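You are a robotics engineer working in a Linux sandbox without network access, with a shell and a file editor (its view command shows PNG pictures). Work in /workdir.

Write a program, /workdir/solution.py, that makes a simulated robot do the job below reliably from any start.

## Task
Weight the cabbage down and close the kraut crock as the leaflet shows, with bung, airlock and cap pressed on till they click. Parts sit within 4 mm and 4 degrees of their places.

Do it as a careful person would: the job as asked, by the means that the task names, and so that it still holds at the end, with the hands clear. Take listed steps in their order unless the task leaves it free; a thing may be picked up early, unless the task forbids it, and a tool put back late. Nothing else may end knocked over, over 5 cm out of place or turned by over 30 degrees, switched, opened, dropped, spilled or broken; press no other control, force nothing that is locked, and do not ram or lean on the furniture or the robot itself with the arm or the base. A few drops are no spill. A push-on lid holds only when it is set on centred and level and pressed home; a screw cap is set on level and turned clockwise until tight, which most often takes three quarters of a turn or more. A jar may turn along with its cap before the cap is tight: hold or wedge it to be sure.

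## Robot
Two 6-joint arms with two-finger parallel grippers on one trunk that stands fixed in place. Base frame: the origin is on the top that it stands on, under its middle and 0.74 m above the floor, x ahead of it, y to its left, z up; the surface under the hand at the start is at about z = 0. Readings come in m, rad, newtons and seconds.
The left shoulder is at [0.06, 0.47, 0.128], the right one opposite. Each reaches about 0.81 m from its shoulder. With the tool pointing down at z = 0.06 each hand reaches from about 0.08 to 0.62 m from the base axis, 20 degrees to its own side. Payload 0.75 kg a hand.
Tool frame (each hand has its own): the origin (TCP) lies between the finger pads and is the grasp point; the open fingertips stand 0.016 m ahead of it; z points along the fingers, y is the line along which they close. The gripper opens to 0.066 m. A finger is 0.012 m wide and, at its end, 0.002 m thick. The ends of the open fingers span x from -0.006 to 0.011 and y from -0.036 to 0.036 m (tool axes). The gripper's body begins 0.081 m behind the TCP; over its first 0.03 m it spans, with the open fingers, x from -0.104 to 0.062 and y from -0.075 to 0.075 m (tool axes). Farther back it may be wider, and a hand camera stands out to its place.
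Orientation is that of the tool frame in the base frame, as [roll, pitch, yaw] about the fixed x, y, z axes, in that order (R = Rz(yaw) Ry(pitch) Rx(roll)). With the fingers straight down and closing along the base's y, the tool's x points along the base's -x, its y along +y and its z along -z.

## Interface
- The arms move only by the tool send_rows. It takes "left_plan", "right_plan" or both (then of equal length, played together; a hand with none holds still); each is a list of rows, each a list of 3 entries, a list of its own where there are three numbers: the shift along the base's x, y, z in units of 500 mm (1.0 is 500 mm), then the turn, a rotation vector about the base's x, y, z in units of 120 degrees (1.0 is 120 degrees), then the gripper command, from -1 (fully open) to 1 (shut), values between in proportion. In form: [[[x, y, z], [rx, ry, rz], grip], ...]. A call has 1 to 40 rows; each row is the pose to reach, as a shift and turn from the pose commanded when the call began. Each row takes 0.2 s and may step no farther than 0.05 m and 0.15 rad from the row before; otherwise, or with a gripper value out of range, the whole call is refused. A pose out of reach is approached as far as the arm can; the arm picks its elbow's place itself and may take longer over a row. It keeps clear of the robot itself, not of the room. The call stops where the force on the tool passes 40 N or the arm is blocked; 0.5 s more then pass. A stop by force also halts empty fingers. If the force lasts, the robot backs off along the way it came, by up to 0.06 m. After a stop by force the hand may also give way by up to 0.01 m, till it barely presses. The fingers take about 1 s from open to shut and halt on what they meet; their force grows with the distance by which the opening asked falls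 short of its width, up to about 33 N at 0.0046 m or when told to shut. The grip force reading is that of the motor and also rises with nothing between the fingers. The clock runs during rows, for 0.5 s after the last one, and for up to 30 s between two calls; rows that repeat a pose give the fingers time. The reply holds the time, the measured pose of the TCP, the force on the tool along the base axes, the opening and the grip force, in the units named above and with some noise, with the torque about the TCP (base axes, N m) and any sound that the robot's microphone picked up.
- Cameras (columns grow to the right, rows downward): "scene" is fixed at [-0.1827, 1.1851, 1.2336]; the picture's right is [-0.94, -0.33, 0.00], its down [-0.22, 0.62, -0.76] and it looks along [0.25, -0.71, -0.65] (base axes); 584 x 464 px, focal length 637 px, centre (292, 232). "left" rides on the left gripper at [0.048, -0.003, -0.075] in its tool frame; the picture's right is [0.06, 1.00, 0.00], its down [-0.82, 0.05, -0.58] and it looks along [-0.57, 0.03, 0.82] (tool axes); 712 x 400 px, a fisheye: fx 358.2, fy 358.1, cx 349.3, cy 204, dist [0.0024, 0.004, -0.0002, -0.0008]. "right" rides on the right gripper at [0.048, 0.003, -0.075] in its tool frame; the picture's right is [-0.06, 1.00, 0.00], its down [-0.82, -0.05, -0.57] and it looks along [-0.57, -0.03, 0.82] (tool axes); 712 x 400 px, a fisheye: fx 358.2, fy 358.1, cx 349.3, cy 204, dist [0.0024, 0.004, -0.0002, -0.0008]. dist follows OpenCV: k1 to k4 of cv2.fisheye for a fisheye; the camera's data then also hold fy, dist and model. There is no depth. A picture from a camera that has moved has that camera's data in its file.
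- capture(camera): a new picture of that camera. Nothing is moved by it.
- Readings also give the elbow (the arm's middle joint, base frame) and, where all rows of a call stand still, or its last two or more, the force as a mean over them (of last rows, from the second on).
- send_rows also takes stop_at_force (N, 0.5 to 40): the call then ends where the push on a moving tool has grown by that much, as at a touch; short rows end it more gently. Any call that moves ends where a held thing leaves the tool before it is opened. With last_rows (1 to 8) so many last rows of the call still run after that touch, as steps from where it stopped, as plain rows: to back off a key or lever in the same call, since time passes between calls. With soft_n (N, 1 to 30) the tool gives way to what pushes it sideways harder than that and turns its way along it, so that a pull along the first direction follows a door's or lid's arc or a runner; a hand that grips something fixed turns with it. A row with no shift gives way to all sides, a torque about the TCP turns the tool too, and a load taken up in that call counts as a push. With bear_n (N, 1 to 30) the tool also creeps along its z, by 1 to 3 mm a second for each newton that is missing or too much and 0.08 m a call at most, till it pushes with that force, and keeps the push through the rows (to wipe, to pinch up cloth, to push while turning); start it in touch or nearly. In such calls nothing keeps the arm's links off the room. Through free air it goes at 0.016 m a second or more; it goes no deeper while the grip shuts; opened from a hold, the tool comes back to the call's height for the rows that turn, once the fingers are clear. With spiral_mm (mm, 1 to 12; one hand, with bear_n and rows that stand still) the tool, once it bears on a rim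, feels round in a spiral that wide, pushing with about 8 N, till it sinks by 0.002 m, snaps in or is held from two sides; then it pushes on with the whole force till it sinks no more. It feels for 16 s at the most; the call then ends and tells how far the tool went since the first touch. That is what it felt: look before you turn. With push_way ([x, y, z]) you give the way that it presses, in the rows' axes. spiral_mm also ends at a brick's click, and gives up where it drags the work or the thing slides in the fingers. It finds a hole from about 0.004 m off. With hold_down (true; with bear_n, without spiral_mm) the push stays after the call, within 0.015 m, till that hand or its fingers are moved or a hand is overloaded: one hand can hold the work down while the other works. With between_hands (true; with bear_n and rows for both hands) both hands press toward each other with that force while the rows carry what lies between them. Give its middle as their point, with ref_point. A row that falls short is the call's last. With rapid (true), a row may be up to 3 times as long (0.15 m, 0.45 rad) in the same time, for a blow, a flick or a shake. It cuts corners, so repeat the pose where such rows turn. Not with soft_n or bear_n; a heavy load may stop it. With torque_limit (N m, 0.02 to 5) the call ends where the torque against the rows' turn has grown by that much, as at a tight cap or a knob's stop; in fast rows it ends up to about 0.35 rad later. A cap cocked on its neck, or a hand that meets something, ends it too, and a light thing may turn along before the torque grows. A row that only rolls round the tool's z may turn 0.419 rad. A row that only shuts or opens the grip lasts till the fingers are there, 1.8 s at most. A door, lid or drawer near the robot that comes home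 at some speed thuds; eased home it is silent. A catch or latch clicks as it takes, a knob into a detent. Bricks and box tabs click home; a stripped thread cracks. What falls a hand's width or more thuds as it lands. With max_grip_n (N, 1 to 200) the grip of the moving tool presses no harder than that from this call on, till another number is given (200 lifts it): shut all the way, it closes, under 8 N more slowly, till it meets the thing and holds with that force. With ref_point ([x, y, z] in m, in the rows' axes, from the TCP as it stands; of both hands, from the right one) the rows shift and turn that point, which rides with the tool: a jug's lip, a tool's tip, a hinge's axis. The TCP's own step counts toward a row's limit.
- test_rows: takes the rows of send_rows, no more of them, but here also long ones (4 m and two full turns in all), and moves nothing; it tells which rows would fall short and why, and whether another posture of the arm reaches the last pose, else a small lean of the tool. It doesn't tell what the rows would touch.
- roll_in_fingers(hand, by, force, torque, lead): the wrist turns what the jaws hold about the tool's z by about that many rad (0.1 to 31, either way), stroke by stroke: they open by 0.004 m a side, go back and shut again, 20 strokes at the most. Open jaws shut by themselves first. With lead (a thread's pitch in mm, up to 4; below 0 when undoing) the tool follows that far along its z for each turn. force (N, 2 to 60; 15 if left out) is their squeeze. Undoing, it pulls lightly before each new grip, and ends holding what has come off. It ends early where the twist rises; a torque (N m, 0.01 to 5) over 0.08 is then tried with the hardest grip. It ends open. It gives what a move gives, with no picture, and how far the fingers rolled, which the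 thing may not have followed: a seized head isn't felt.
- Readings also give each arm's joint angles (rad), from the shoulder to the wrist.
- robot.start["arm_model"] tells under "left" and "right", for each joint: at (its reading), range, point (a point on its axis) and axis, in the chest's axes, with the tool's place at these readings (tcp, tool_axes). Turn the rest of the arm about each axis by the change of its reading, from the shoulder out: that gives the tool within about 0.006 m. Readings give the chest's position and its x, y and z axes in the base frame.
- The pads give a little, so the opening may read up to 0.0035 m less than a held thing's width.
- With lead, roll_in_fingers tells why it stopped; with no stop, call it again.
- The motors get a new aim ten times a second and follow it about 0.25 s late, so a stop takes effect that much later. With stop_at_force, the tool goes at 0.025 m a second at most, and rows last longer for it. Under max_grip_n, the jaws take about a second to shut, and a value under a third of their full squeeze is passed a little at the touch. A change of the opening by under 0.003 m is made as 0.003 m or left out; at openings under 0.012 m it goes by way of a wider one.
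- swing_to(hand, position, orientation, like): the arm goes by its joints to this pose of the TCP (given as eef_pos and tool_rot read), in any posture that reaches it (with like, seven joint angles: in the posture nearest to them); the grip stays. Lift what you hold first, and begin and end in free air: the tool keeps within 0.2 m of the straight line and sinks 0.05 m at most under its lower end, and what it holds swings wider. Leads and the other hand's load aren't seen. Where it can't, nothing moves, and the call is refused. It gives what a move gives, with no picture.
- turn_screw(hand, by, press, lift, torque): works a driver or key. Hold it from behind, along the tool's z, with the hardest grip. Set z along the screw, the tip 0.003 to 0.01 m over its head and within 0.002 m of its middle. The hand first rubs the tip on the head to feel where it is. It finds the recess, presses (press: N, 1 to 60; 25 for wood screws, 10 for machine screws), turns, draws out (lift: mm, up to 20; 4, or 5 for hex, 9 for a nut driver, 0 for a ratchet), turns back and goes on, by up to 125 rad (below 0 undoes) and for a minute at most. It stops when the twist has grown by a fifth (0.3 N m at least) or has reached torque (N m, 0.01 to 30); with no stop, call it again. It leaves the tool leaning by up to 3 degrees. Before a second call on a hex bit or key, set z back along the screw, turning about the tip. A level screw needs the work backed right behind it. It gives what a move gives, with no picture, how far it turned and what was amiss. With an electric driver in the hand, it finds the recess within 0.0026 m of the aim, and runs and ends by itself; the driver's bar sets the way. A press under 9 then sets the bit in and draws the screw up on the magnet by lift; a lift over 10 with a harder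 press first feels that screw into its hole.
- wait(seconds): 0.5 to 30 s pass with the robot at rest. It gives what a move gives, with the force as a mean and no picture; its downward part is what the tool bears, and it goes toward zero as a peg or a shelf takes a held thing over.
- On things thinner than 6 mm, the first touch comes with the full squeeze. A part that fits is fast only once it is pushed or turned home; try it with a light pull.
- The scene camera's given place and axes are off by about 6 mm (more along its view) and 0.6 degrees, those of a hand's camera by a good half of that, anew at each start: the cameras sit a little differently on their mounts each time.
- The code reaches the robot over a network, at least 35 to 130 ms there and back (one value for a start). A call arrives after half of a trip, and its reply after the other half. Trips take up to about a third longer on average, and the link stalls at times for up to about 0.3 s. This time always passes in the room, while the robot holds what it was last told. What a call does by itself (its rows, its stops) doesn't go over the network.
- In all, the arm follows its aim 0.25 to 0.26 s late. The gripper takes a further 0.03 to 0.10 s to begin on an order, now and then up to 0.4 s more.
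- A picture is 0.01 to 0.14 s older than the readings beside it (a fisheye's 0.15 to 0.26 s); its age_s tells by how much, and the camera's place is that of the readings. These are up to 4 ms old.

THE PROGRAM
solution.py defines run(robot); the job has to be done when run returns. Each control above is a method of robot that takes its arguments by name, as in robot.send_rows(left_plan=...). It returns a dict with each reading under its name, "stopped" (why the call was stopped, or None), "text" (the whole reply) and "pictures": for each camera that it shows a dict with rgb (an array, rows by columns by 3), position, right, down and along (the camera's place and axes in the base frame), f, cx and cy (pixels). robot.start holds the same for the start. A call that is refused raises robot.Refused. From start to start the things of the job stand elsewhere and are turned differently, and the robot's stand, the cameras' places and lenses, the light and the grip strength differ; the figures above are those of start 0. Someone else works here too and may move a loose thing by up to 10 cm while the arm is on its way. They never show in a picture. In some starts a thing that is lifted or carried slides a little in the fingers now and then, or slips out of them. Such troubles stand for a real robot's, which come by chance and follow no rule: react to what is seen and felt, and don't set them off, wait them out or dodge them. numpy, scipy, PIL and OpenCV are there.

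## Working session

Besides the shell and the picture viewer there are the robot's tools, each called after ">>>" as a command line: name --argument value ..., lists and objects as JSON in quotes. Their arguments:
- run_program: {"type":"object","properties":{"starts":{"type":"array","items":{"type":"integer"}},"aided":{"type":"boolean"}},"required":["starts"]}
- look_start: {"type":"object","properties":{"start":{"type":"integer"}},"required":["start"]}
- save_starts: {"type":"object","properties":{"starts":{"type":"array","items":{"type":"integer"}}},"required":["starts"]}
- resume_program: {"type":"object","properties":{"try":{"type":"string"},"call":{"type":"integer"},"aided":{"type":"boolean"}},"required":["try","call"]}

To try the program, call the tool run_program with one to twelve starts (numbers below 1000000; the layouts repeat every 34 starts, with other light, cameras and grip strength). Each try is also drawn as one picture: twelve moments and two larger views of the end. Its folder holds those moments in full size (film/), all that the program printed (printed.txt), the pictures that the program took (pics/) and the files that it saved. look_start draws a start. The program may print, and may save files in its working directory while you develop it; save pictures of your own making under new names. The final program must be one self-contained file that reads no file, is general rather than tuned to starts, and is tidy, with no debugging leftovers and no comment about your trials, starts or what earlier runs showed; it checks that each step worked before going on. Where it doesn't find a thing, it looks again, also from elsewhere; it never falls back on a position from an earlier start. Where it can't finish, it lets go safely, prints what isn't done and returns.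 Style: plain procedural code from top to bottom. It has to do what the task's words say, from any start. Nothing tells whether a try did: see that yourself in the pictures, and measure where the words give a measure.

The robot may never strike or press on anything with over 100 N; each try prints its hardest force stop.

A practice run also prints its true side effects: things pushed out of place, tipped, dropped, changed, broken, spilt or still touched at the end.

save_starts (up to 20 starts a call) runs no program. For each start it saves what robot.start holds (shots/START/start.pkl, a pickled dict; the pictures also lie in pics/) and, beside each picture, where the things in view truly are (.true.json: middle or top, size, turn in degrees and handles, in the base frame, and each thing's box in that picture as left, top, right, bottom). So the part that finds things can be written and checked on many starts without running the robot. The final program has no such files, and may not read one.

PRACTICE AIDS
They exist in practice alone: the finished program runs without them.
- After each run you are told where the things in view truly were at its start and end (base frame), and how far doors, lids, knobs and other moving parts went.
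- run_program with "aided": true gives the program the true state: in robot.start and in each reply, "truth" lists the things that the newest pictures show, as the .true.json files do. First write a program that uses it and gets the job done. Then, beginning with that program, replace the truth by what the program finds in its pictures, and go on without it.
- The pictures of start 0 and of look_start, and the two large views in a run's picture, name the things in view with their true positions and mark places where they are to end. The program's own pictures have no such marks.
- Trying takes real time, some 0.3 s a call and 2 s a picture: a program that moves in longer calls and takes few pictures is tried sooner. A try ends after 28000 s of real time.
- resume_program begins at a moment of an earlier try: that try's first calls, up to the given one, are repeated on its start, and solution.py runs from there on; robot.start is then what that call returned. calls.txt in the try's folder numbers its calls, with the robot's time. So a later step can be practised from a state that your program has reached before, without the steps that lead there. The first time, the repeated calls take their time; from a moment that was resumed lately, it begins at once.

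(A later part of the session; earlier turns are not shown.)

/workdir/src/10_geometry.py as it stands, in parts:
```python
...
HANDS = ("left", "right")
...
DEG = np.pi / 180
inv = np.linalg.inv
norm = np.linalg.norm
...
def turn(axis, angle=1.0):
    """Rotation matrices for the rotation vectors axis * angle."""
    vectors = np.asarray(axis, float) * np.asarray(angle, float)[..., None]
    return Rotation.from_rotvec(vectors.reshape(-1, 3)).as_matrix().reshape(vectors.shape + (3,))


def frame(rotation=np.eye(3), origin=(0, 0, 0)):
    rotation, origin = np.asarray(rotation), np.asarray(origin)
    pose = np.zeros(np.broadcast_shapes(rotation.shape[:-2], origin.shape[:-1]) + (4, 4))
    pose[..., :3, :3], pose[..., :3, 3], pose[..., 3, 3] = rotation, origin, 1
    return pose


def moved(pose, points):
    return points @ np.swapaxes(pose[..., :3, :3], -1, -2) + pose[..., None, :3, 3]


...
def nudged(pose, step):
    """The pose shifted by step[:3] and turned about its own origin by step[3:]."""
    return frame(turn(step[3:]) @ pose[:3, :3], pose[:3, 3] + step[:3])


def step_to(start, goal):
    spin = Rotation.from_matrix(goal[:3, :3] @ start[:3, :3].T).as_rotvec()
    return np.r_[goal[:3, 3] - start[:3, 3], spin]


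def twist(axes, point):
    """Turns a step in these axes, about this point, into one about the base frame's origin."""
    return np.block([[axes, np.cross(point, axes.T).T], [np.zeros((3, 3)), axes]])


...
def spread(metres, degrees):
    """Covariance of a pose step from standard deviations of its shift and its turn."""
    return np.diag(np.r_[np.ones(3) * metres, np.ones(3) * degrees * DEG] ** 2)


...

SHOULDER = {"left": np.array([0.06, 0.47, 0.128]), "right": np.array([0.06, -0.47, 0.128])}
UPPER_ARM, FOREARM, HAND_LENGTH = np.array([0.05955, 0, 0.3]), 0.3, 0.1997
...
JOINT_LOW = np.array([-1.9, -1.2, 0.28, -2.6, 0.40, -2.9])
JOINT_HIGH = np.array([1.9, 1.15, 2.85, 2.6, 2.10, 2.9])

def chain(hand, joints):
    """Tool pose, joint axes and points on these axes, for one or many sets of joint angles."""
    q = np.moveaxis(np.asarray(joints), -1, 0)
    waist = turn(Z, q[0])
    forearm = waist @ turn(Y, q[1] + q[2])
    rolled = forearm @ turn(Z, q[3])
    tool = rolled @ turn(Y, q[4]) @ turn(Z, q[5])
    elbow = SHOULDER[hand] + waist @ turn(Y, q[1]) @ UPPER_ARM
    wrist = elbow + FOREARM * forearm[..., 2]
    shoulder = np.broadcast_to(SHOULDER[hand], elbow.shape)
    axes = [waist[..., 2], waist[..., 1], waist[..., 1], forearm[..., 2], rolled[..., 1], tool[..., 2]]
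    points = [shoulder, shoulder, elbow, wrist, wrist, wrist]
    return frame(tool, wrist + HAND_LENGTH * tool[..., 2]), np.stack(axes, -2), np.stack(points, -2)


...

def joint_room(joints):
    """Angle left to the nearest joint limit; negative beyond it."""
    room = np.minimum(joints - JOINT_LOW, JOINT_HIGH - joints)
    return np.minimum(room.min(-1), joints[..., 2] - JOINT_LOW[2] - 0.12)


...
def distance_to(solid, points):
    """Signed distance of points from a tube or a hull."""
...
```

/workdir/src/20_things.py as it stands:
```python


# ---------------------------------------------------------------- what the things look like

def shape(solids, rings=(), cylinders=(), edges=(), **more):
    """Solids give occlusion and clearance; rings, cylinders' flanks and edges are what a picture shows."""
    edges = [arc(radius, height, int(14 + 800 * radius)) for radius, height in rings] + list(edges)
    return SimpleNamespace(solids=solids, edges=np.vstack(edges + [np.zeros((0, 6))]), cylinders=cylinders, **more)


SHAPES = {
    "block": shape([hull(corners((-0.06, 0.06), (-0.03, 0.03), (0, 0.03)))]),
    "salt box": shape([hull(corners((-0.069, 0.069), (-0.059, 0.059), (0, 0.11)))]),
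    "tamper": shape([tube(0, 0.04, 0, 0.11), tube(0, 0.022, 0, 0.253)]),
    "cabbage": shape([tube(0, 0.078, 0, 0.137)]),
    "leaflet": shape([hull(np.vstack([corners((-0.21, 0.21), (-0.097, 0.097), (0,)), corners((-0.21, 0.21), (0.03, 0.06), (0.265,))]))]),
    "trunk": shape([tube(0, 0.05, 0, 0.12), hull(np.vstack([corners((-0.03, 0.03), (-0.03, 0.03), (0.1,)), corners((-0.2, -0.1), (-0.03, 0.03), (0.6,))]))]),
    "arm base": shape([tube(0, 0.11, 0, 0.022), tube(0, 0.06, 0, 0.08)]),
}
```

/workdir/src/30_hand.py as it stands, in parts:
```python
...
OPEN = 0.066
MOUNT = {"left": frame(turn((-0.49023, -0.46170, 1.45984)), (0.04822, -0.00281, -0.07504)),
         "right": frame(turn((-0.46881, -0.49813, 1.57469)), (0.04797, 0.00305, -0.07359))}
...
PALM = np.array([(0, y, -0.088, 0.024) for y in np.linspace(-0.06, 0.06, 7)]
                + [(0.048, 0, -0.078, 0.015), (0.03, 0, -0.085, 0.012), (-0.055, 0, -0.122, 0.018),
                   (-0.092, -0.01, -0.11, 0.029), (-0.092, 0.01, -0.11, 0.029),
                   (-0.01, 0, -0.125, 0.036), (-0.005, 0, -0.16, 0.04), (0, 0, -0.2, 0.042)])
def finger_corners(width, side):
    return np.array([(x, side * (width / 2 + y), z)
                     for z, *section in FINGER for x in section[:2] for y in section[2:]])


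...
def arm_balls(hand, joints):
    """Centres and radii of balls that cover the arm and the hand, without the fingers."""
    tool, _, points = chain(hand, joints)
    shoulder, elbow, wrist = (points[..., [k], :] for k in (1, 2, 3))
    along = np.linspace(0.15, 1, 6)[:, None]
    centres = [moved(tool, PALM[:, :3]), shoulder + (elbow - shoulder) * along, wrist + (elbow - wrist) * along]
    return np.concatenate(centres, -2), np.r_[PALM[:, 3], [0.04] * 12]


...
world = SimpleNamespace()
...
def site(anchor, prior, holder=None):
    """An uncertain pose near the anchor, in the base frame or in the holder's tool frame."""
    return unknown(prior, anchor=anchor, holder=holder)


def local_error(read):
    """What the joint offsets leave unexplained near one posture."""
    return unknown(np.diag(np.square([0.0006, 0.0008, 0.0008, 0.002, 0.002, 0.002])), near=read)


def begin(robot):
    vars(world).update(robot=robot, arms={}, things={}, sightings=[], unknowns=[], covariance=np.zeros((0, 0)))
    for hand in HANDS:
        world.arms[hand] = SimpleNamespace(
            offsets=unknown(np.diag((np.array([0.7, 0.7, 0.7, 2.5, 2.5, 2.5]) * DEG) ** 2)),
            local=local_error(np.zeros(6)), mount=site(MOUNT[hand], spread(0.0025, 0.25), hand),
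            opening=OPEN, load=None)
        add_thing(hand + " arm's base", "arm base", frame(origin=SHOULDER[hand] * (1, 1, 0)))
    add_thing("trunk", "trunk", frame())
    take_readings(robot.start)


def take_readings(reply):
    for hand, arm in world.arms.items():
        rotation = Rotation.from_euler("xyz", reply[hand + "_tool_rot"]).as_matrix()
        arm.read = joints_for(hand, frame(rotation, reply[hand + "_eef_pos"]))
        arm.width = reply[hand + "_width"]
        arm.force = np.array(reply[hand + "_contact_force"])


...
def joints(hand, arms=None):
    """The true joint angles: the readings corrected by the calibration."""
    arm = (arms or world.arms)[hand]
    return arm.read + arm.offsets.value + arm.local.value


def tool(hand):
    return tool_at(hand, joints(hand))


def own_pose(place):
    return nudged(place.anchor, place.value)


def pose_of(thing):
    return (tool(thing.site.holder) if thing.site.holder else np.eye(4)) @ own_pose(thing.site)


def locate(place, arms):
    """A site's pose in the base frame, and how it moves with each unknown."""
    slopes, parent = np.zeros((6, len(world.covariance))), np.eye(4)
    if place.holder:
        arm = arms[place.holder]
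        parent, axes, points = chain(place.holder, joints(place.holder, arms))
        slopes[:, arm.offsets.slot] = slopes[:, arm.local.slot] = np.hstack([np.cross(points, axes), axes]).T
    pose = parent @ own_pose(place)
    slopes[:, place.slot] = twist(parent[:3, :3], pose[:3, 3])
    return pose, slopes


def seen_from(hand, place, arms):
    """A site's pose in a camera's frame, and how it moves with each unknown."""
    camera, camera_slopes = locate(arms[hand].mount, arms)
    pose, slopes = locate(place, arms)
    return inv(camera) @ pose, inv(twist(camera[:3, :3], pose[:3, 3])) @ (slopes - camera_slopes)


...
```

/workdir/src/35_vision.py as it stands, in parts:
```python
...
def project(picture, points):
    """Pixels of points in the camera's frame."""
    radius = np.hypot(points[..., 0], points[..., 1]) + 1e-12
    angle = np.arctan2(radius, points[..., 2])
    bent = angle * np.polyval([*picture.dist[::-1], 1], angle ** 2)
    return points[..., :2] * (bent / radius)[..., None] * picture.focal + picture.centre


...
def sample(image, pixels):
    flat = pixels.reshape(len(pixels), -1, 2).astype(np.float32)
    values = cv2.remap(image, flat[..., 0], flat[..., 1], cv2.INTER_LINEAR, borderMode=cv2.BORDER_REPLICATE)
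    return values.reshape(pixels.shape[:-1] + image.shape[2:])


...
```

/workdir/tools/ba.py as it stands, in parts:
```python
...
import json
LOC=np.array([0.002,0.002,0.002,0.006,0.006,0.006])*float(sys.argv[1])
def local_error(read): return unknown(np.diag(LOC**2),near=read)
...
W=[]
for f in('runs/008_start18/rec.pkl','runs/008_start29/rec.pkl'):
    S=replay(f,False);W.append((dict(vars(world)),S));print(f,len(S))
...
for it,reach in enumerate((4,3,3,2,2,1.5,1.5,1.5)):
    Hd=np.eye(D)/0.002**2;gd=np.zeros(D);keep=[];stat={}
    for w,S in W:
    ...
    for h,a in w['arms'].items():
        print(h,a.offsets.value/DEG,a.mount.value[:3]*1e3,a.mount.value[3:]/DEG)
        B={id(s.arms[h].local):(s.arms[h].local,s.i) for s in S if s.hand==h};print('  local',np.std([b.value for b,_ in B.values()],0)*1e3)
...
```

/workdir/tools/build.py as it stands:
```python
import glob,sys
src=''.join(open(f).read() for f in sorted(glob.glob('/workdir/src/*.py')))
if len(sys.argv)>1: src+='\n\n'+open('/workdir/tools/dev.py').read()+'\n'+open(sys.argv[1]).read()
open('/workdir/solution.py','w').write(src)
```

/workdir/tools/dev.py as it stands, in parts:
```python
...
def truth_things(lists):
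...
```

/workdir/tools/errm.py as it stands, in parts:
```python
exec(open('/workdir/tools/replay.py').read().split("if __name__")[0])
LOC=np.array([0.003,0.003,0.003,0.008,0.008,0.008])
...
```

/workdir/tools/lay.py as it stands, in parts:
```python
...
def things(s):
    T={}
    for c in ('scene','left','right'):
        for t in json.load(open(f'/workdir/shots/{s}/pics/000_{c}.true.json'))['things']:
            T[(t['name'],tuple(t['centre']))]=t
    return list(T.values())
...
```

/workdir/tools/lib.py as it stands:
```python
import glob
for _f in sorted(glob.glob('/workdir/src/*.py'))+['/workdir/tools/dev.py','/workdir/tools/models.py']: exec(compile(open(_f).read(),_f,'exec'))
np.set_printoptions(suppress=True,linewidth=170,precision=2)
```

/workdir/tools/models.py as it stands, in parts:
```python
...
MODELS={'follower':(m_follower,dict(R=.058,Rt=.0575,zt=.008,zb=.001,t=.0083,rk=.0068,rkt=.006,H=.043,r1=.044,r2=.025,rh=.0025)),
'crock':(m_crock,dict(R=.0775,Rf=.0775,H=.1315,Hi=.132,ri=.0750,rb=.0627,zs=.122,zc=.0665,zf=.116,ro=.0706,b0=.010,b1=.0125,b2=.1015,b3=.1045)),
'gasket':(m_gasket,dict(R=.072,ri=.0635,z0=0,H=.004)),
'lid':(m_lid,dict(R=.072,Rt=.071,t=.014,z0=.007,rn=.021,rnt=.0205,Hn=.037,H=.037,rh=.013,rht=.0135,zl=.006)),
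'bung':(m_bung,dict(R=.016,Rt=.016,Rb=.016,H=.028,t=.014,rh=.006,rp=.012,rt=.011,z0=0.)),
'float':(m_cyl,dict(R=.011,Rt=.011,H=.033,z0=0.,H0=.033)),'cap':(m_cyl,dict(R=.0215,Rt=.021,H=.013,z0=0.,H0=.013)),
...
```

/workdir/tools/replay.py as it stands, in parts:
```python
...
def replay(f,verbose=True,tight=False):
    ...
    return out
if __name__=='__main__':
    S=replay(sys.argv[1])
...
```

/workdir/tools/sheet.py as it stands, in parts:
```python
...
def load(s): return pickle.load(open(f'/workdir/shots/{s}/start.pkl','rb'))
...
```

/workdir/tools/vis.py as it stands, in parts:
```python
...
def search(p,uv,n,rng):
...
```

```bash
cd /workdir
python - <<'E'
exec(open('/workdir/tools/lib.py').read())
L=pickle.load(open('runs/008_start29/rec.pkl','rb'))
k=0
for i,(n,kw,r,st) in enumerate(L):
    if 'reach' in r.get('text',''):
        print(i,L[i-1][3]['left'][0],st['left'][0],r['left_joint angles'],tool_at('left',st['left'][0])[:3,3],[l for l in r['text'].split('\n') if 'reach' in l]);k+=1
        if k>2: break
E
python - <<'E'
s=open('/workdir/src/10_geometry.py').read()
a=s.index('def chain(');b=s.index('def joint_room(')
s=s[:a]+'''def chain(base, joints):
    """Tool pose, joint axes and points on these axes, for one or many sets of joint angles."""
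    q = np.moveaxis(np.asarray(joints), -1, 0)
    waist = base[:3, :3] @ turn(Z, q[0])
    forearm = waist @ turn(Y, q[1] + q[2])
    rolled = forearm @ turn(Z, q[3])
    tool = rolled @ turn(Y, q[4]) @ turn(Z, q[5])
    elbow = base[:3, 3] + waist @ turn(Y, q[1]) @ UPPER_ARM
    wrist = elbow + FOREARM * forearm[..., 2]
    shoulder = np.broadcast_to(base[:3, 3], elbow.shape)
    axes = [waist[..., 2], waist[..., 1], waist[..., 1], forearm[..., 2], rolled[..., 1], tool[..., 2]]
    points = [shoulder, shoulder, elbow, wrist, wrist, wrist]
    return frame(tool, wrist + HAND_LENGTH * tool[..., 2]), np.stack(axes, -2), np.stack(points, -2)


def solve_chain(base, pose):
    """Joint angles for tool poses; a pose out of reach gives a straight elbow."""
    pose = inv(base) @ pose
    wrist = pose[..., :3, 3] - HAND_LENGTH * pose[..., :3, 2]
    waist = np.arctan2(wrist[..., 1], wrist[..., 0])
    reach, upper = norm(wrist, axis=-1), norm(UPPER_ARM)
    bend = np.arccos(np.clip((reach ** 2 - upper ** 2 - FOREARM ** 2) / (2 * upper * FOREARM), -1, 1))
    offset = np.arctan2(UPPER_ARM[0], UPPER_ARM[2])
    shoulder = (np.arccos(wrist[..., 2] / reach) - offset
                - np.arctan2(FOREARM * np.sin(bend), upper + FOREARM * np.cos(bend)))
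    rest = turn(Y, -shoulder - bend - offset) @ turn(Z, -waist) @ pose[..., :3, :3]
    return np.stack([waist, shoulder, bend + offset, np.arctan2(rest[..., 1, 2], rest[..., 0, 2]),
                     np.arccos(np.clip(rest[..., 2, 2], -1, 1)),
                     np.arctan2(rest[..., 2, 1], -rest[..., 2, 0])], -1)


'''+s[b:]
s=s.replace('''SHOULDER = {"left": np.array([0.06, 0.47, 0.128]), "right": np.array([0.06, -0.47, 0.128])}''','''SHOULDER = {"left": frame(origin=(0.06, 0.47, 0.128)), "right": frame(origin=(0.06, -0.47, 0.128))}''')
open('/workdir/src/10_geometry.py','w').write(s)
s=open('/workdir/src/30_hand.py').read()
s=s.replace('''    tool, _, points = chain(hand, joints)
''','''    tool, _, points = chain(base(hand), joints)
''')
s=s.replace('''            local=local_error(np.zeros(6)), mount=site(MOUNT[hand], spread(0.0025, 0.25), hand),
''','''            base=site(SHOULDER[hand], spread(0.004, 0.7)), mount=site(MOUNT[hand], spread(0.0025, 0.25), hand),
            local=local_error(np.zeros(6)),
''')
s=s.replace('frame(origin=SHOULDER[hand] * (1, 1, 0))','frame(origin=SHOULDER[hand][:3, 3] * (1, 1, 0))')
s=s.replace("arm.read = joints_for(hand, frame(","arm.read = solve_chain(SHOULDER[hand], frame(")
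s=s.replace('''def tool(hand):
    return tool_at(hand, joints(hand))


def own_pose(place):
    return nudged(place.anchor, place.value)
''','''def own_pose(place):
    return nudged(place.anchor, place.value)


def base(hand):
    return own_pose(world.arms[hand].base)


def tool_at(hand, posture):
    return chain(base(hand), posture)[0]


def joints_for(hand, pose):
    return solve_chain(base(hand), pose)


def tool(hand):
    return tool_at(hand, joints(hand))
''')
s=s.replace('''        parent, axes, points = chain(place.holder, joints(place.holder, arms))
''','''        parent, axes, points = chain(base(place.holder), joints(place.holder, arms))
        slopes[:, arm.base.slot] = twist(np.eye(3), points[0])
''')
s=s.replace("[0.0006, 0.0008, 0.0008, 0.002, 0.002, 0.002]","[0.0005, 0.0006, 0.0006, 0.0015, 0.0015, 0.0015]")
open('/workdir/src/30_hand.py','w').write(s)
s=open('/workdir/tools/ba.py').read()
s=s.replace("LOC=np.array([0.002,0.002,0.002,0.006,0.006,0.006])","LOC=np.array([0.0005,0.0006,0.0006,0.0015,0.0015,0.0015])").replace("print(h,a.offsets.value/DEG,","print(h,a.base.value*1e3,a.offsets.value/DEG,")
s=s.replace("Hd=np.eye(D)/0.002**2;gd=np.zeros(D)","Hd=np.eye(D)/0.002**2;gd=np.zeros(D);i=idx['follower','t'];Hd[i,i]+=1e10;gd[i]=1e10*(0.008-MODELS['follower'][1]['t'])")
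open('/workdir/tools/ba.py','w').write(s)
E
export OMP_NUM_THREADS=1 OPENBLAS_NUM_THREADS=1; time python tools/ba.py 1.5 | tail -22
```

```text
39 [-1.34 -0.21  2.42  0.37  1.37 -2.58] [-1.86 -0.01  2.55  0.49  1.45 -1.88] [1.881, -0.093, 0.0, 2.541, -0.483, 1.518, 1.852] [0.12 0.35 0.06] ["left hand out of reach, approached as far as the arm can: row 17 (row 17: the arm would meet the robot's body; short by 0.008 m and 0.0 rad)"]
41 [-1.86 -0.01  2.55  0.49  1.45 -1.88] [-0.69  0.2   1.41 -0.17  1.23 -2.62] [1.876, -0.084, 0.0, 2.543, -0.48, 1.515, 1.861] [0.41 0.14 0.21] ["left hand out of reach, approached as far as the arm can: row 3 (row 3: the arm would meet the robot's body; short by 0.006 m and 0.052 rad)"]
43 [-0.69  0.2   1.41 -0.17  1.23 -2.62] [-0.42  0.22  1.68 -0.55  1.27 -0.03] [1.876, -0.084, 0.0, 2.541, -0.48, 1.515, 1.861] [0.39 0.21 0.14] ["left hand out of reach, approached as far as the arm can: row 3 (row 3: the arm would meet the robot's body; short by 0.005 m and 0.087 rad)"]
4 {'fingers': 0.93, 'follower': 0.7, 'weight': 0.52, 'crock': 0.61, 'gasket': 0.78, 'bung': 0.73, 'lid': 0.7, 'float': 0.79, 'cap': 0.77, 'airlock': 0.61}
5 {'fingers': 0.93, 'follower': 0.7, 'weight': 0.53, 'crock': 0.62, 'gasket': 0.78, 'bung': 0.73, 'lid': 0.71, 'float': 0.79, 'cap': 0.76, 'airlock': 0.61}
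6 {'fingers': 0.94, 'follower': 0.7, 'weight': 0.53, 'crock': 0.63, 'gasket': 0.78, 'bung': 0.73, 'lid': 0.7, 'float': 0.79, 'cap': 0.77, 'airlock': 0.61}
7 {'fingers': 0.94, 'follower': 0.7, 'weight': 0.53, 'crock': 0.63, 'gasket': 0.78, 'bung': 0.73, 'lid': 0.7, 'float': 0.79, 'cap': 0.76, 'airlock': 0.61}
follower R=58.07 Rt=57.34 zt=8.18 zb=1.60 t=8.00 rk=7.84 rkt=5.95 H=44.04 r1=44.06 r2=25.03 rh=2.33
crock R=78.01 Rf=77.88 H=131.92 Hi=132.72 ri=75.01 rb=62.48 zs=122.83 zc=67.74 zf=116.77 ro=70.25 b0=22.10 b1=22.10 b2=99.28 b3=108.97
gasket R=72.48 ri=63.18 z0=1.09 H=4.83
lid R=71.78 Rt=72.04 t=13.62? z0=7.31? rn=20.54 rnt=20.62 Hn=37.02? H=37.53? rh=12.10 rht=14.09 zl=8.30?
bung R=15.92 Rt=15.96 Rb=15.93 H=28.83? t=14.98? rh=6.69 rp=11.72 rt=10.39? z0=0.59?
float R=10.88 Rt=10.07 H=33.84? z0=0.87? H0=33.00
cap R=20.88 Rt=20.98 H=13.03? z0=0.99? H0=13.00
airlock R=17.57 Rt=17.50 Rb=17.73 H=82.47? t=27.45? rs=4.57 rt=3.53 z0=0.33? b0=51.52? b1=53.41?
weight R=57.33 t=18.90 H=33.68 g=2.57 rn=10.90 a=17.17 y0=27.92 y1=38.98 z0=2.40
fingers x1=9.50? y1=0.00 z1=16.14 x2=-1.58 y2=0.00 z2=16.26 x3=-15.95? y3=3.43? x4=10.81? y4=5.34? z4=5.57? x5=16.21? y5=15.38?
left [-1.04  1.4   2.89 -0.08 -8.62  0.95] [ 0.05  0.62  0.04 -0.54 -0.6  -6.5 ] [ 1.7  -2.52 -1.54] [-0.24 -0.19 -0.19]
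  local [0.33 0.55 0.32 0.98 0.98 1.16]
right [  7.19   2.75   2.27  -3.83 -17.69   7.48] [ 0.43  0.68  0.75 -2.89  1.04  3.2 ] [-2.21 -2.01 -1.83] [-0.06 -0.3   0.19]
  local [0.33 0.46 0.33 0.99 0.93 0.71]
left [ 0.66 -0.39  2.24  1.71  1.77 -0.4 ] [-0.02  0.02  0.14  0.47 -0.02  4.56] [-0.68 -1.77 -1.06] [ 0.19 -0.3   0.03]
  local [0.26 0.81 0.71 0.84 1.41 1.16]
right [-4.84  0.09  0.13 -0.06 10.61 -2.24] [-0.13 -0.49 -0.41  0.47 -0.66  5.14] [-3.74  1.69 -1.1 ] [-0.28 -0.26  0.2 ]
  local [0.22 0.37 0.27 0.6  0.73 0.74]
real	0m39.862s
user	0m36.975s
sys	0m2.909s
```

```bash
cd /workdir; cat > exp/selfcol.py <<'E'
def run(robot):
    begin(robot);h='right';rs=np.random.RandomState(0);out=[]
    q0=np.array([0.3,-0.2,1.6,0,1.5,0]);T0=tool_at(h,q0)
    r=robot.swing_to(hand=h,position=T0[:3,3].tolist(),orientation=Rotation.from_matrix(T0[:3,:3]).as_euler('xyz').tolist());take_readings(r);print(world.arms[h].read)
    while len(out)<420:
        m=len(out)%3
        q=rs.uniform(JOINT_LOW,JOINT_HIGH+(0,0,0.2,0,0.08,0));q[3]=rs.uniform(-1.4,1.4);q[0]=rs.uniform(-1.6,1.9)
        T=tool_at(h,q);p=T[:3,3];c,rad=arm_balls(h,q)
        if p[2]<0.0 or p[2]>0.45 or T[2,2]>0.1 or (c[:,2]-rad).min()<0: continue
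        if m==0 and norm(p[:2]-(0.06,-0.47))>0.2: continue
        if m==1 and q[4]<1.85: continue
        if m==2 and (norm(p[:2])>0.2): continue
        Q=np.linspace(q0,q,31)[1:];S=[step_to(T0,t) for t in tool_at(h,Q)]
        if max(norm(s[3:]) for s in S)>3.0: continue
        try: r=robot.test_rows(right_plan=[[(s[:3]/.5).tolist(),(s[3:]/120/DEG).tolist(),-1] for s in S]);out.append((Q,r['text']))
        except robot.Refused as e: out.append((Q,'REF'+str(e)))
    pickle.dump(out,open('sc.pkl','wb'))
E
python tools/build.py exp/selfcol.py
cat > tools/wall.py <<'E'
exec(open('/workdir/tools/replay.py').read().split("if __name__")[0])
S=replay('runs/008_start18/rec.pkl',False)
zs=np.arange(0,0.12,0.0005);acc=[]
for s in S:
    if s.thing.kind=='crock' and s.share>.5:
        pose=seen_from(s.hand,s.site,s.arms)[0];e=inv(pose)[:3,3]
        if e[2]>0.25 or norm(e)>.33: continue
        a=np.arctan2(e[1],e[0])+np.linspace(-.7,.7,30);P=np.stack(np.broadcast_arrays(.07025*np.cos(a)[:,None],.07025*np.sin(a)[:,None],zs),-1)
        v=sample(s.picture.rgb.astype(np.float32),project(s.picture,moved(pose,P.reshape(-1,3))).reshape(30,-1,2));b=np.median(v[...,2]-v[...,0],0);b=b-np.median(b)
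        o=[]
        for lo,hi in((.005,.035),(.085,.112)):
            m=(zs>lo)&(zs<hi);k=zs[m][b[m]>b[m].max()/2];o+=[k.min(),k.max()]
        print(s.i,np.array(o)*1e3)
E
python - <<'E'
import json
d=json.load(open('/workdir/tools/dims.json'))
d['crock'].update(b0=.0200,b1=.0225,b2=.099,b3=.102)
json.dump(d,open('/workdir/tools/dims.json','w'))
E
export OMP_NUM_THREADS=1 OPENBLAS_NUM_THREADS=1; python tools/wall.py
```

```text
84 [21.5 25.5 96.  99. ]
86 [22.5 25.5 96.  99. ]
```

>>> run_program --starts '[18]' --aided true

```text
start 18: the program ran to its end; ended at 46 s after 421 calls; force stops 0; side effects: none; picture: runs/010_start18/film.png
truly, at the start (base frame, m): kraut crock middle [0.222, -0.098, 0.066], turned 0.0 degrees; wooden follower middle [0.176, 0.063, 0.022], turned 3.0 degrees; half weight middle [0.357, 0.263, 0.017], turned 18.0 degrees; half weight middle [0.096, 0.213, 0.017], turned 19.0 degrees; rubber gasket middle [0.41, 0.03, 0.018], turned -88.0 degrees; crock lid middle [0.183, -0.332, 0.019], turned -179.0 degrees; red float middle [0.37, -0.441, 0.017], turned -175.0 degrees; rubber bung middle [0.405, -0.182, 0.014], turned 176.0 degrees; airlock middle [0.32, -0.514, 0.018], turned -114.0 degrees; airlock cap middle [0.459, -0.431, 0.007], turned 104.0 degrees; cabbage middle [0.3, 0.465, 0.068], turned -70.0 degrees; pickling salt box middle [0.3, -0.65, 0.055], turned -98.0 degrees; cabbage middle [0.5, 0.445, 0.068], turned 50.0 degrees; kraut tamper middle [0.48, -0.62, 0.127], turned -90.0 degrees; drying block middle [0.405, -0.265, 0.015], turned -90.0 degrees
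truly, at the end (base frame, m): kraut crock middle [0.222, -0.098, 0.066], turned 0.0 degrees; wooden follower middle [0.176, 0.063, 0.022], turned 3.0 degrees; half weight middle [0.357, 0.263, 0.017], turned 18.0 degrees; half weight middle [0.096, 0.213, 0.017], turned 19.0 degrees; rubber gasket middle [0.41, 0.03, 0.018], turned -88.0 degrees; crock lid middle [0.183, -0.332, 0.019], turned -179.0 degrees; red float middle [0.37, -0.441, 0.017], turned -175.0 degrees; rubber bung middle [0.405, -0.182, 0.014], turned 176.0 degrees; airlock middle [0.32, -0.514, 0.018], turned -114.0 degrees; airlock cap middle [0.459, -0.431, 0.007], turned 104.0 degrees; cabbage middle [0.3, 0.465, 0.068], turned -70.0 degrees; drying block middle [0.405, -0.265, 0.015], turned -90.0 degrees; cabbage middle [0.5, 0.445, 0.068], turned 50.0 degrees; kraut tamper middle [0.48, -0.62, 0.127], turned -90.0 degrees; leaflet middle [0.621, -0.195, 0.133], turned -91.0 degrees; pickling salt box middle [0.3, -0.65, 0.055], turned -98.0 degrees
[ 3.00409237e-01 -1.96857797e-01  1.61321074e+00 -2.22013796e-04
  1.51023902e+00  3.74214764e-03]
```

```bash
cd /workdir; python - <<'E'
exec(open('/workdir/tools/lib.py').read())
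import re,collections
out=pickle.load(open('runs/010_start18/sc.pkl','rb'))
C=collections.Counter(re.sub(r'[-\d.]+','#',re.sub(r'(\d+, )+','',t))[:230] for _,t in out)
for k,v in C.most_common(8): print(v,repr(k))
for Q,t in out:
    if 'body' in t: print(t[:500]);break
E
```

```text
318 'every row is in reach'
60 "right hand would fall short: row # (row #: the arm would meet the robot's body; short by # m and # rad; no clear posture reaches the last pose from here)"
41 "right hand would fall short: row # (row #: the arm would meet the robot's body; short by # m and # rad; no clear posture reaches the last pose from here; it does with the tool turned by [#] rad about the base axes)"
1 "right hand would fall short: row # (row #: the arm would meet the robot's body; short by # m and # rad; another posture of the arm reaches the last pose)"
right hand would fall short: row 22, 23, 24, 25, 26, 27, 28, 29, 30 (row 22: the arm would meet the robot's body; short by 0.012 m and 0.035 rad; no clear posture reaches the last pose from here)
```

```bash
cd /workdir; cat > tools/sc.py <<'E'
exec(open('/workdir/tools/lib.py').read())
import re
begin(SimpleNamespace(start=pickle.load(open('shots/18/start.pkl','rb'))))
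out=pickle.load(open('runs/010_start18/sc.pkl','rb'));h='right';rows=[]
def rooms(Q):
    c,r=arm_balls(h,Q);T=tool_at(h,Q);tips=moved(T,np.vstack([finger_corners(OPEN,1),finger_corners(OPEN,-1)]));n=len(PALM)
    P=np.concatenate([c[:,:n],tips],1);R=np.r_[r[:n],np.zeros(tips.shape[1])];o=[]
    for name in("right arm's base","trunk"):
        t=world.things[name];o.append(np.min([(distance_to(s,moved(inv(pose_of(t)),P))-R).min(1) for s in t.shape.solids],0))
    _,ax,pt=chain(base(h),Q)
    def seg(a,b,P,R):
        d=(b-a)[:,None];t=np.clip(((P-a[:,None])*d).sum(2)/(d*d).sum(2),0,1);return (norm(P-a[:,None]-t[...,None]*d,axis=2)-R).min(1)
    o.append(seg(pt[:,1],pt[:,2],P,R));o.append(seg(pt[:,2],pt[:,3],c[:,10:12],r[10:12]));o.append(seg(pt[:,2],pt[:,3],c[:,:9],r[:9]))
    return np.array(o).T
F=[];B=[]
for Q,t in out:
    k=int(re.search(r'row (\d+)',t).group(1))-1 if 'body' in t else 30
    R=np.c_[rooms(Q)*1e3,Q];F.append(R[:k])
    if k<30: B.append(R[k])
F=np.vstack(F);B=np.array(B);print('free min',np.sort(F[:,:5],0)[[0,5,20]].round())
th=np.array(eval(sys.argv[1])) if len(sys.argv)>1 else np.array([0,0,0,0,0])
m=(B[:,:5]>th).all(1);print('unexplained',m.sum(),'of',len(B),'free lost',(F[:,:5]<th).any(1).mean())
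for b in B[m][:45]: print(b[:5].round(),b[5:],tool_at(h,b[5:])[:3,3])
E
sed -i '1a import sys' tools/sc.py; python tools/sc.py "[10,10,45,30,30]"
```

```text
free min [[  4. -34.  13.  11.  35.]
 [ 19. -28.  28.  26.  39.]
 [ 31. -20.  42.  38.  42.]]
unexplained 49 of 102 free lost 0.014182632495645683
[ 16. 248.  53.  99.  88.] [ 1.28 -0.7   2.62  0.08  1.35  1.8 ] [ 0.08 -0.36  0.1 ]
[ 81. 362.  51. 100.  76.] [ 0.32 -0.85  2.5  -0.45  2.    0.04] [ 0.1  -0.54  0.19]
[ 34. 365.  55. 100.  88.] [ 0.12 -0.83  2.8  -0.61  1.15 -1.3 ] [ 0.18 -0.56  0.09]
[ 32. 331.  72. 100.  88.] [ 0.52 -0.64  2.68 -0.44  1.32  0.29] [ 0.19 -0.49  0.09]
[ 42. 490. 125. 100.  88.] [-0.74  0.05  2.34 -0.05  1.47 -1.51] [ 0.16 -0.58  0.06]
[ 36. 218.  53. 100.  83.] [ 1.26 -0.39  2.55 -0.42  1.85  0.37] [ 0.15 -0.45  0.15]
[ 66. 403.  47.  81.  57.] [-0.03 -0.13  2.57 -0.53  1.98  1.84] [ 0.1  -0.56  0.16]
[100. 301.  55.  99.  61.] [ 1.24 -0.9   2.5  -0.45  1.96 -1.17] [ 0.14 -0.48  0.19]
[ 32. 384.  48.  73.  86.] [-0.64 -0.76  2.55 -0.08  1.7  -2.28] [ 0.1  -0.52  0.13]
[ 37. 257.  46. 100.  88.] [ 0.91 -0.92  2.77 -0.43  1.09 -0.81] [ 0.2  -0.41  0.1 ]
[ 23. 455.  79. 100.  88.] [-0.85 -0.43  2.54  0.13  1.5  -0.81] [ 0.14 -0.53  0.09]
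[ 46. 431.  80. 100.  88.] [-0.48 -0.66  2.6   0.13  1.19  1.13] [ 0.2  -0.52  0.1 ]
[ 87. 442.  52. 100.  76.] [-0.93 -0.97  2.63 -0.73  2.01  0.28] [-0.04 -0.53  0.19]
[ 73. 305.  46. 100.  79.] [-0.24 -0.66  2.6   0.6   1.96  0.04] [ 0.1  -0.37  0.18]
[ 27. 272.  60.  97.  88.] [ 1.15 -0.66  2.64 -0.36  1.35  1.98] [ 0.17 -0.4   0.1 ]
[ 94. 269.  52. 100.  72.] [ 1.51 -0.85  2.5  -0.51  2.05 -0.24] [ 0.15 -0.46  0.2 ]
[ 46. 437.  75.  97.  72.] [-0.76 -0.02  2.41  0.29  1.79 -1.54] [ 0.16 -0.49  0.11]
[ 47. 304.  52.  82.  69.] [ 0.63 -0.64  2.48  0.16  1.86  1.93] [ 0.09 -0.41  0.16]
[ 40. 386.  93. 100.  85.] [-0.66 -0.02  2.51  0.47  1.7  -0.92] [ 0.18 -0.45  0.1 ]
[ 35. 107.  67.  59.  78.] [ 1.56  0.21  2.35 -0.14  1.87  2.34] [ 0.09 -0.37  0.1 ]
[ 33. 285.  88. 100.  88.] [ 0.36 -0.27  2.51 -0.24  1.39 -0.92] [ 0.19 -0.47  0.08]
[ 30. 412.  64.  93.  80.] [-0.56 -0.01  2.46  0.27  1.7  -1.79] [ 0.16 -0.47  0.1 ]
[ 29. 201.  73. 100.  88.] [ 1.72 -0.73  2.74 -0.58  1.26  0.  ] [ 0.15 -0.35  0.09]
[ 45. 429.  56. 100.  79.] [-1.55 -0.22  2.78 -0.99  1.97  0.29] [-0.09 -0.5   0.19]
[ 82. 312.  49. 100.  71.] [ 0.47 -0.7   2.49 -0.34  1.89 -1.01] [ 0.13 -0.51  0.17]
[ 58. 295.  45.  80.  76.] [ 0.   -0.32  2.62  0.52  1.8  -2.02] [ 0.1  -0.37  0.14]
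[ 31. 227. 113.  97.  88.] [ 0.7   0.09  2.41 -0.29  1.44  1.88] [ 0.2  -0.43  0.05]
[ 25. 232.  47. 100.  87.] [ 1.35 -0.81  2.59  0.13  1.68 -0.13] [ 0.05 -0.41  0.13]
[ 33. 193.  88. 100.  88.] [ 1.11 -0.37  2.75  0.89  1.23 -0.04] [-0.02 -0.3   0.08]
[413.  15. 250.  91.  88.] [ 1.72  0.91  0.7  -0.31  1.25  2.5 ] [0.02 0.16 0.07]
[ 35. 368.  59.  97.  88.] [ 0.24 -0.57  2.8  -0.77  1.41  1.92] [ 0.15 -0.59  0.1 ]
[ 79. 386.  48. 100.  76.] [-0.05 -0.91  2.52 -0.4   1.88 -0.86] [ 0.09 -0.55  0.17]
[ 14. 334.  45. 100.  88.] [-0.13 -0.76  2.64  0.15  1.48 -1.04] [ 0.14 -0.45  0.1 ]
[ 33. 342.  56. 100.  87.] [ 0.36 -0.57  2.57 -0.43  1.71 -0.01] [ 0.15 -0.53  0.14]
[ 65. 259.  53. 100.  74.] [ 0.76 -1.04  2.83  1.02  2.03 -0.43] [-0.08 -0.39  0.19]
[ 16. 230. 106. 100.  88.] [ 0.74  0.08  2.48 -0.38  1.33 -1.14] [ 0.2  -0.44  0.03]
[ 38. 296.  72.  94.  78.] [ 0.33 -0.07  2.45 -0.23  1.72 -1.73] [ 0.15 -0.49  0.1 ]
[ 23. 410.  96. 100.  88.] [-0.56 -0.27  2.66  0.47  1.05 -1.52] [ 0.22 -0.48  0.04]
[ 30. 182.  86.  99.  66.] [ 0.64  0.33  2.42  0.44  1.88 -1.33] [ 0.08 -0.36  0.11]
[ 34. 400.  90. 100.  88.] [-0.02 -0.36  2.88 -1.1   0.91  1.96] [ 0.2  -0.61  0.05]
[ 46. 417. 112. 100.  87.] [-0.51 -0.06  2.35  0.28  1.64  0.14] [ 0.2  -0.49  0.1 ]
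[ 64. 398.  49.  96.  69.] [-0.9  -0.89  2.5   0.26  1.82 -1.55] [ 0.13 -0.48  0.17]
[ 70. 284.  47. 100.  66.] [ 0.71 -1.13  2.86  1.28  2.11  0.63] [-0.09 -0.38  0.23]
[ 40. 506.  99. 100.  88.] [-1.15 -0.42  2.53  0.15  1.4   0.08] [ 0.14 -0.57  0.09]
[ 25. 519. 115.  72.  88.] [-1.31  0.23  2.32  0.12  1.61 -2.44] [ 0.11 -0.58  0.05]
```

```bash
cd /workdir; sed -i 's/"arm base": shape(\[tube(0, 0.11, 0, 0.022), tube(0, 0.06, 0, 0.08)\])/"arm base": shape([tube(0, 0.115, 0, 0.025), tube(0, 0.09, 0, 0.15)])/' src/20_things.py; python tools/sc.py "[20,16,57,30,30]"; python - <<'E'
import sys;sys.path.insert(0,'/workdir/tools')
exec(open('/workdir/tools/lib.py').read())
import json
d=[]
for s in range(34):
    L=[json.load(open(f))['things'] for f in glob.glob(f'/workdir/shots/{s}/pics/*.true.json')]
    for n,(k,T) in truth_things(L).items():
        for h in HANDS:
            if k in MODELS: d.append((round(norm((T[:3,3]-SHOULDER[h][:3,3])[:2]),3),s,n,T[:2,3].round(2).tolist()))
print(sorted(d)[:12])
E
```

```text
free min [[-39. -34.  13.  11.  35.]
 [-30. -28.  28.  26.  39.]
 [-22. -20.  42.  38.  42.]]
unexplained 1 of 102 free lost 0.04462138176992619
[ 22. 490. 125. 100.  88.] [-0.74  0.05  2.34 -0.05  1.47 -1.51] [ 0.16 -0.58  0.06]
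[(np.float64(0.147), 6, 'float', [0.16, -0.36]), (np.float64(0.153), 1, 'float', [0.2, -0.42]), (np.float64(0.166), 9, 'weight1', [0.21, 0.4]), (np.float64(0.167), 10, 'cap', [0.21, -0.4]), (np.float64(0.168), 22, 'weight1', [0.21, 0.39]), (np.float64(0.17), 30, 'cap', [0.13, -0.32]), (np.float64(0.172), 5, 'airlock', [0.23, -0.51]), (np.float64(0.172), 11, 'float', [0.22, -0.41]), (np.float64(0.175), 12, 'weight1', [0.15, 0.32]), (np.float64(0.177), 19, 'weight1', [0.23, 0.41]), (np.float64(0.177), 27, 'cap', [0.22, -0.39]), (np.float64(0.181), 33, 'lid', [0.23, -0.41])]
```

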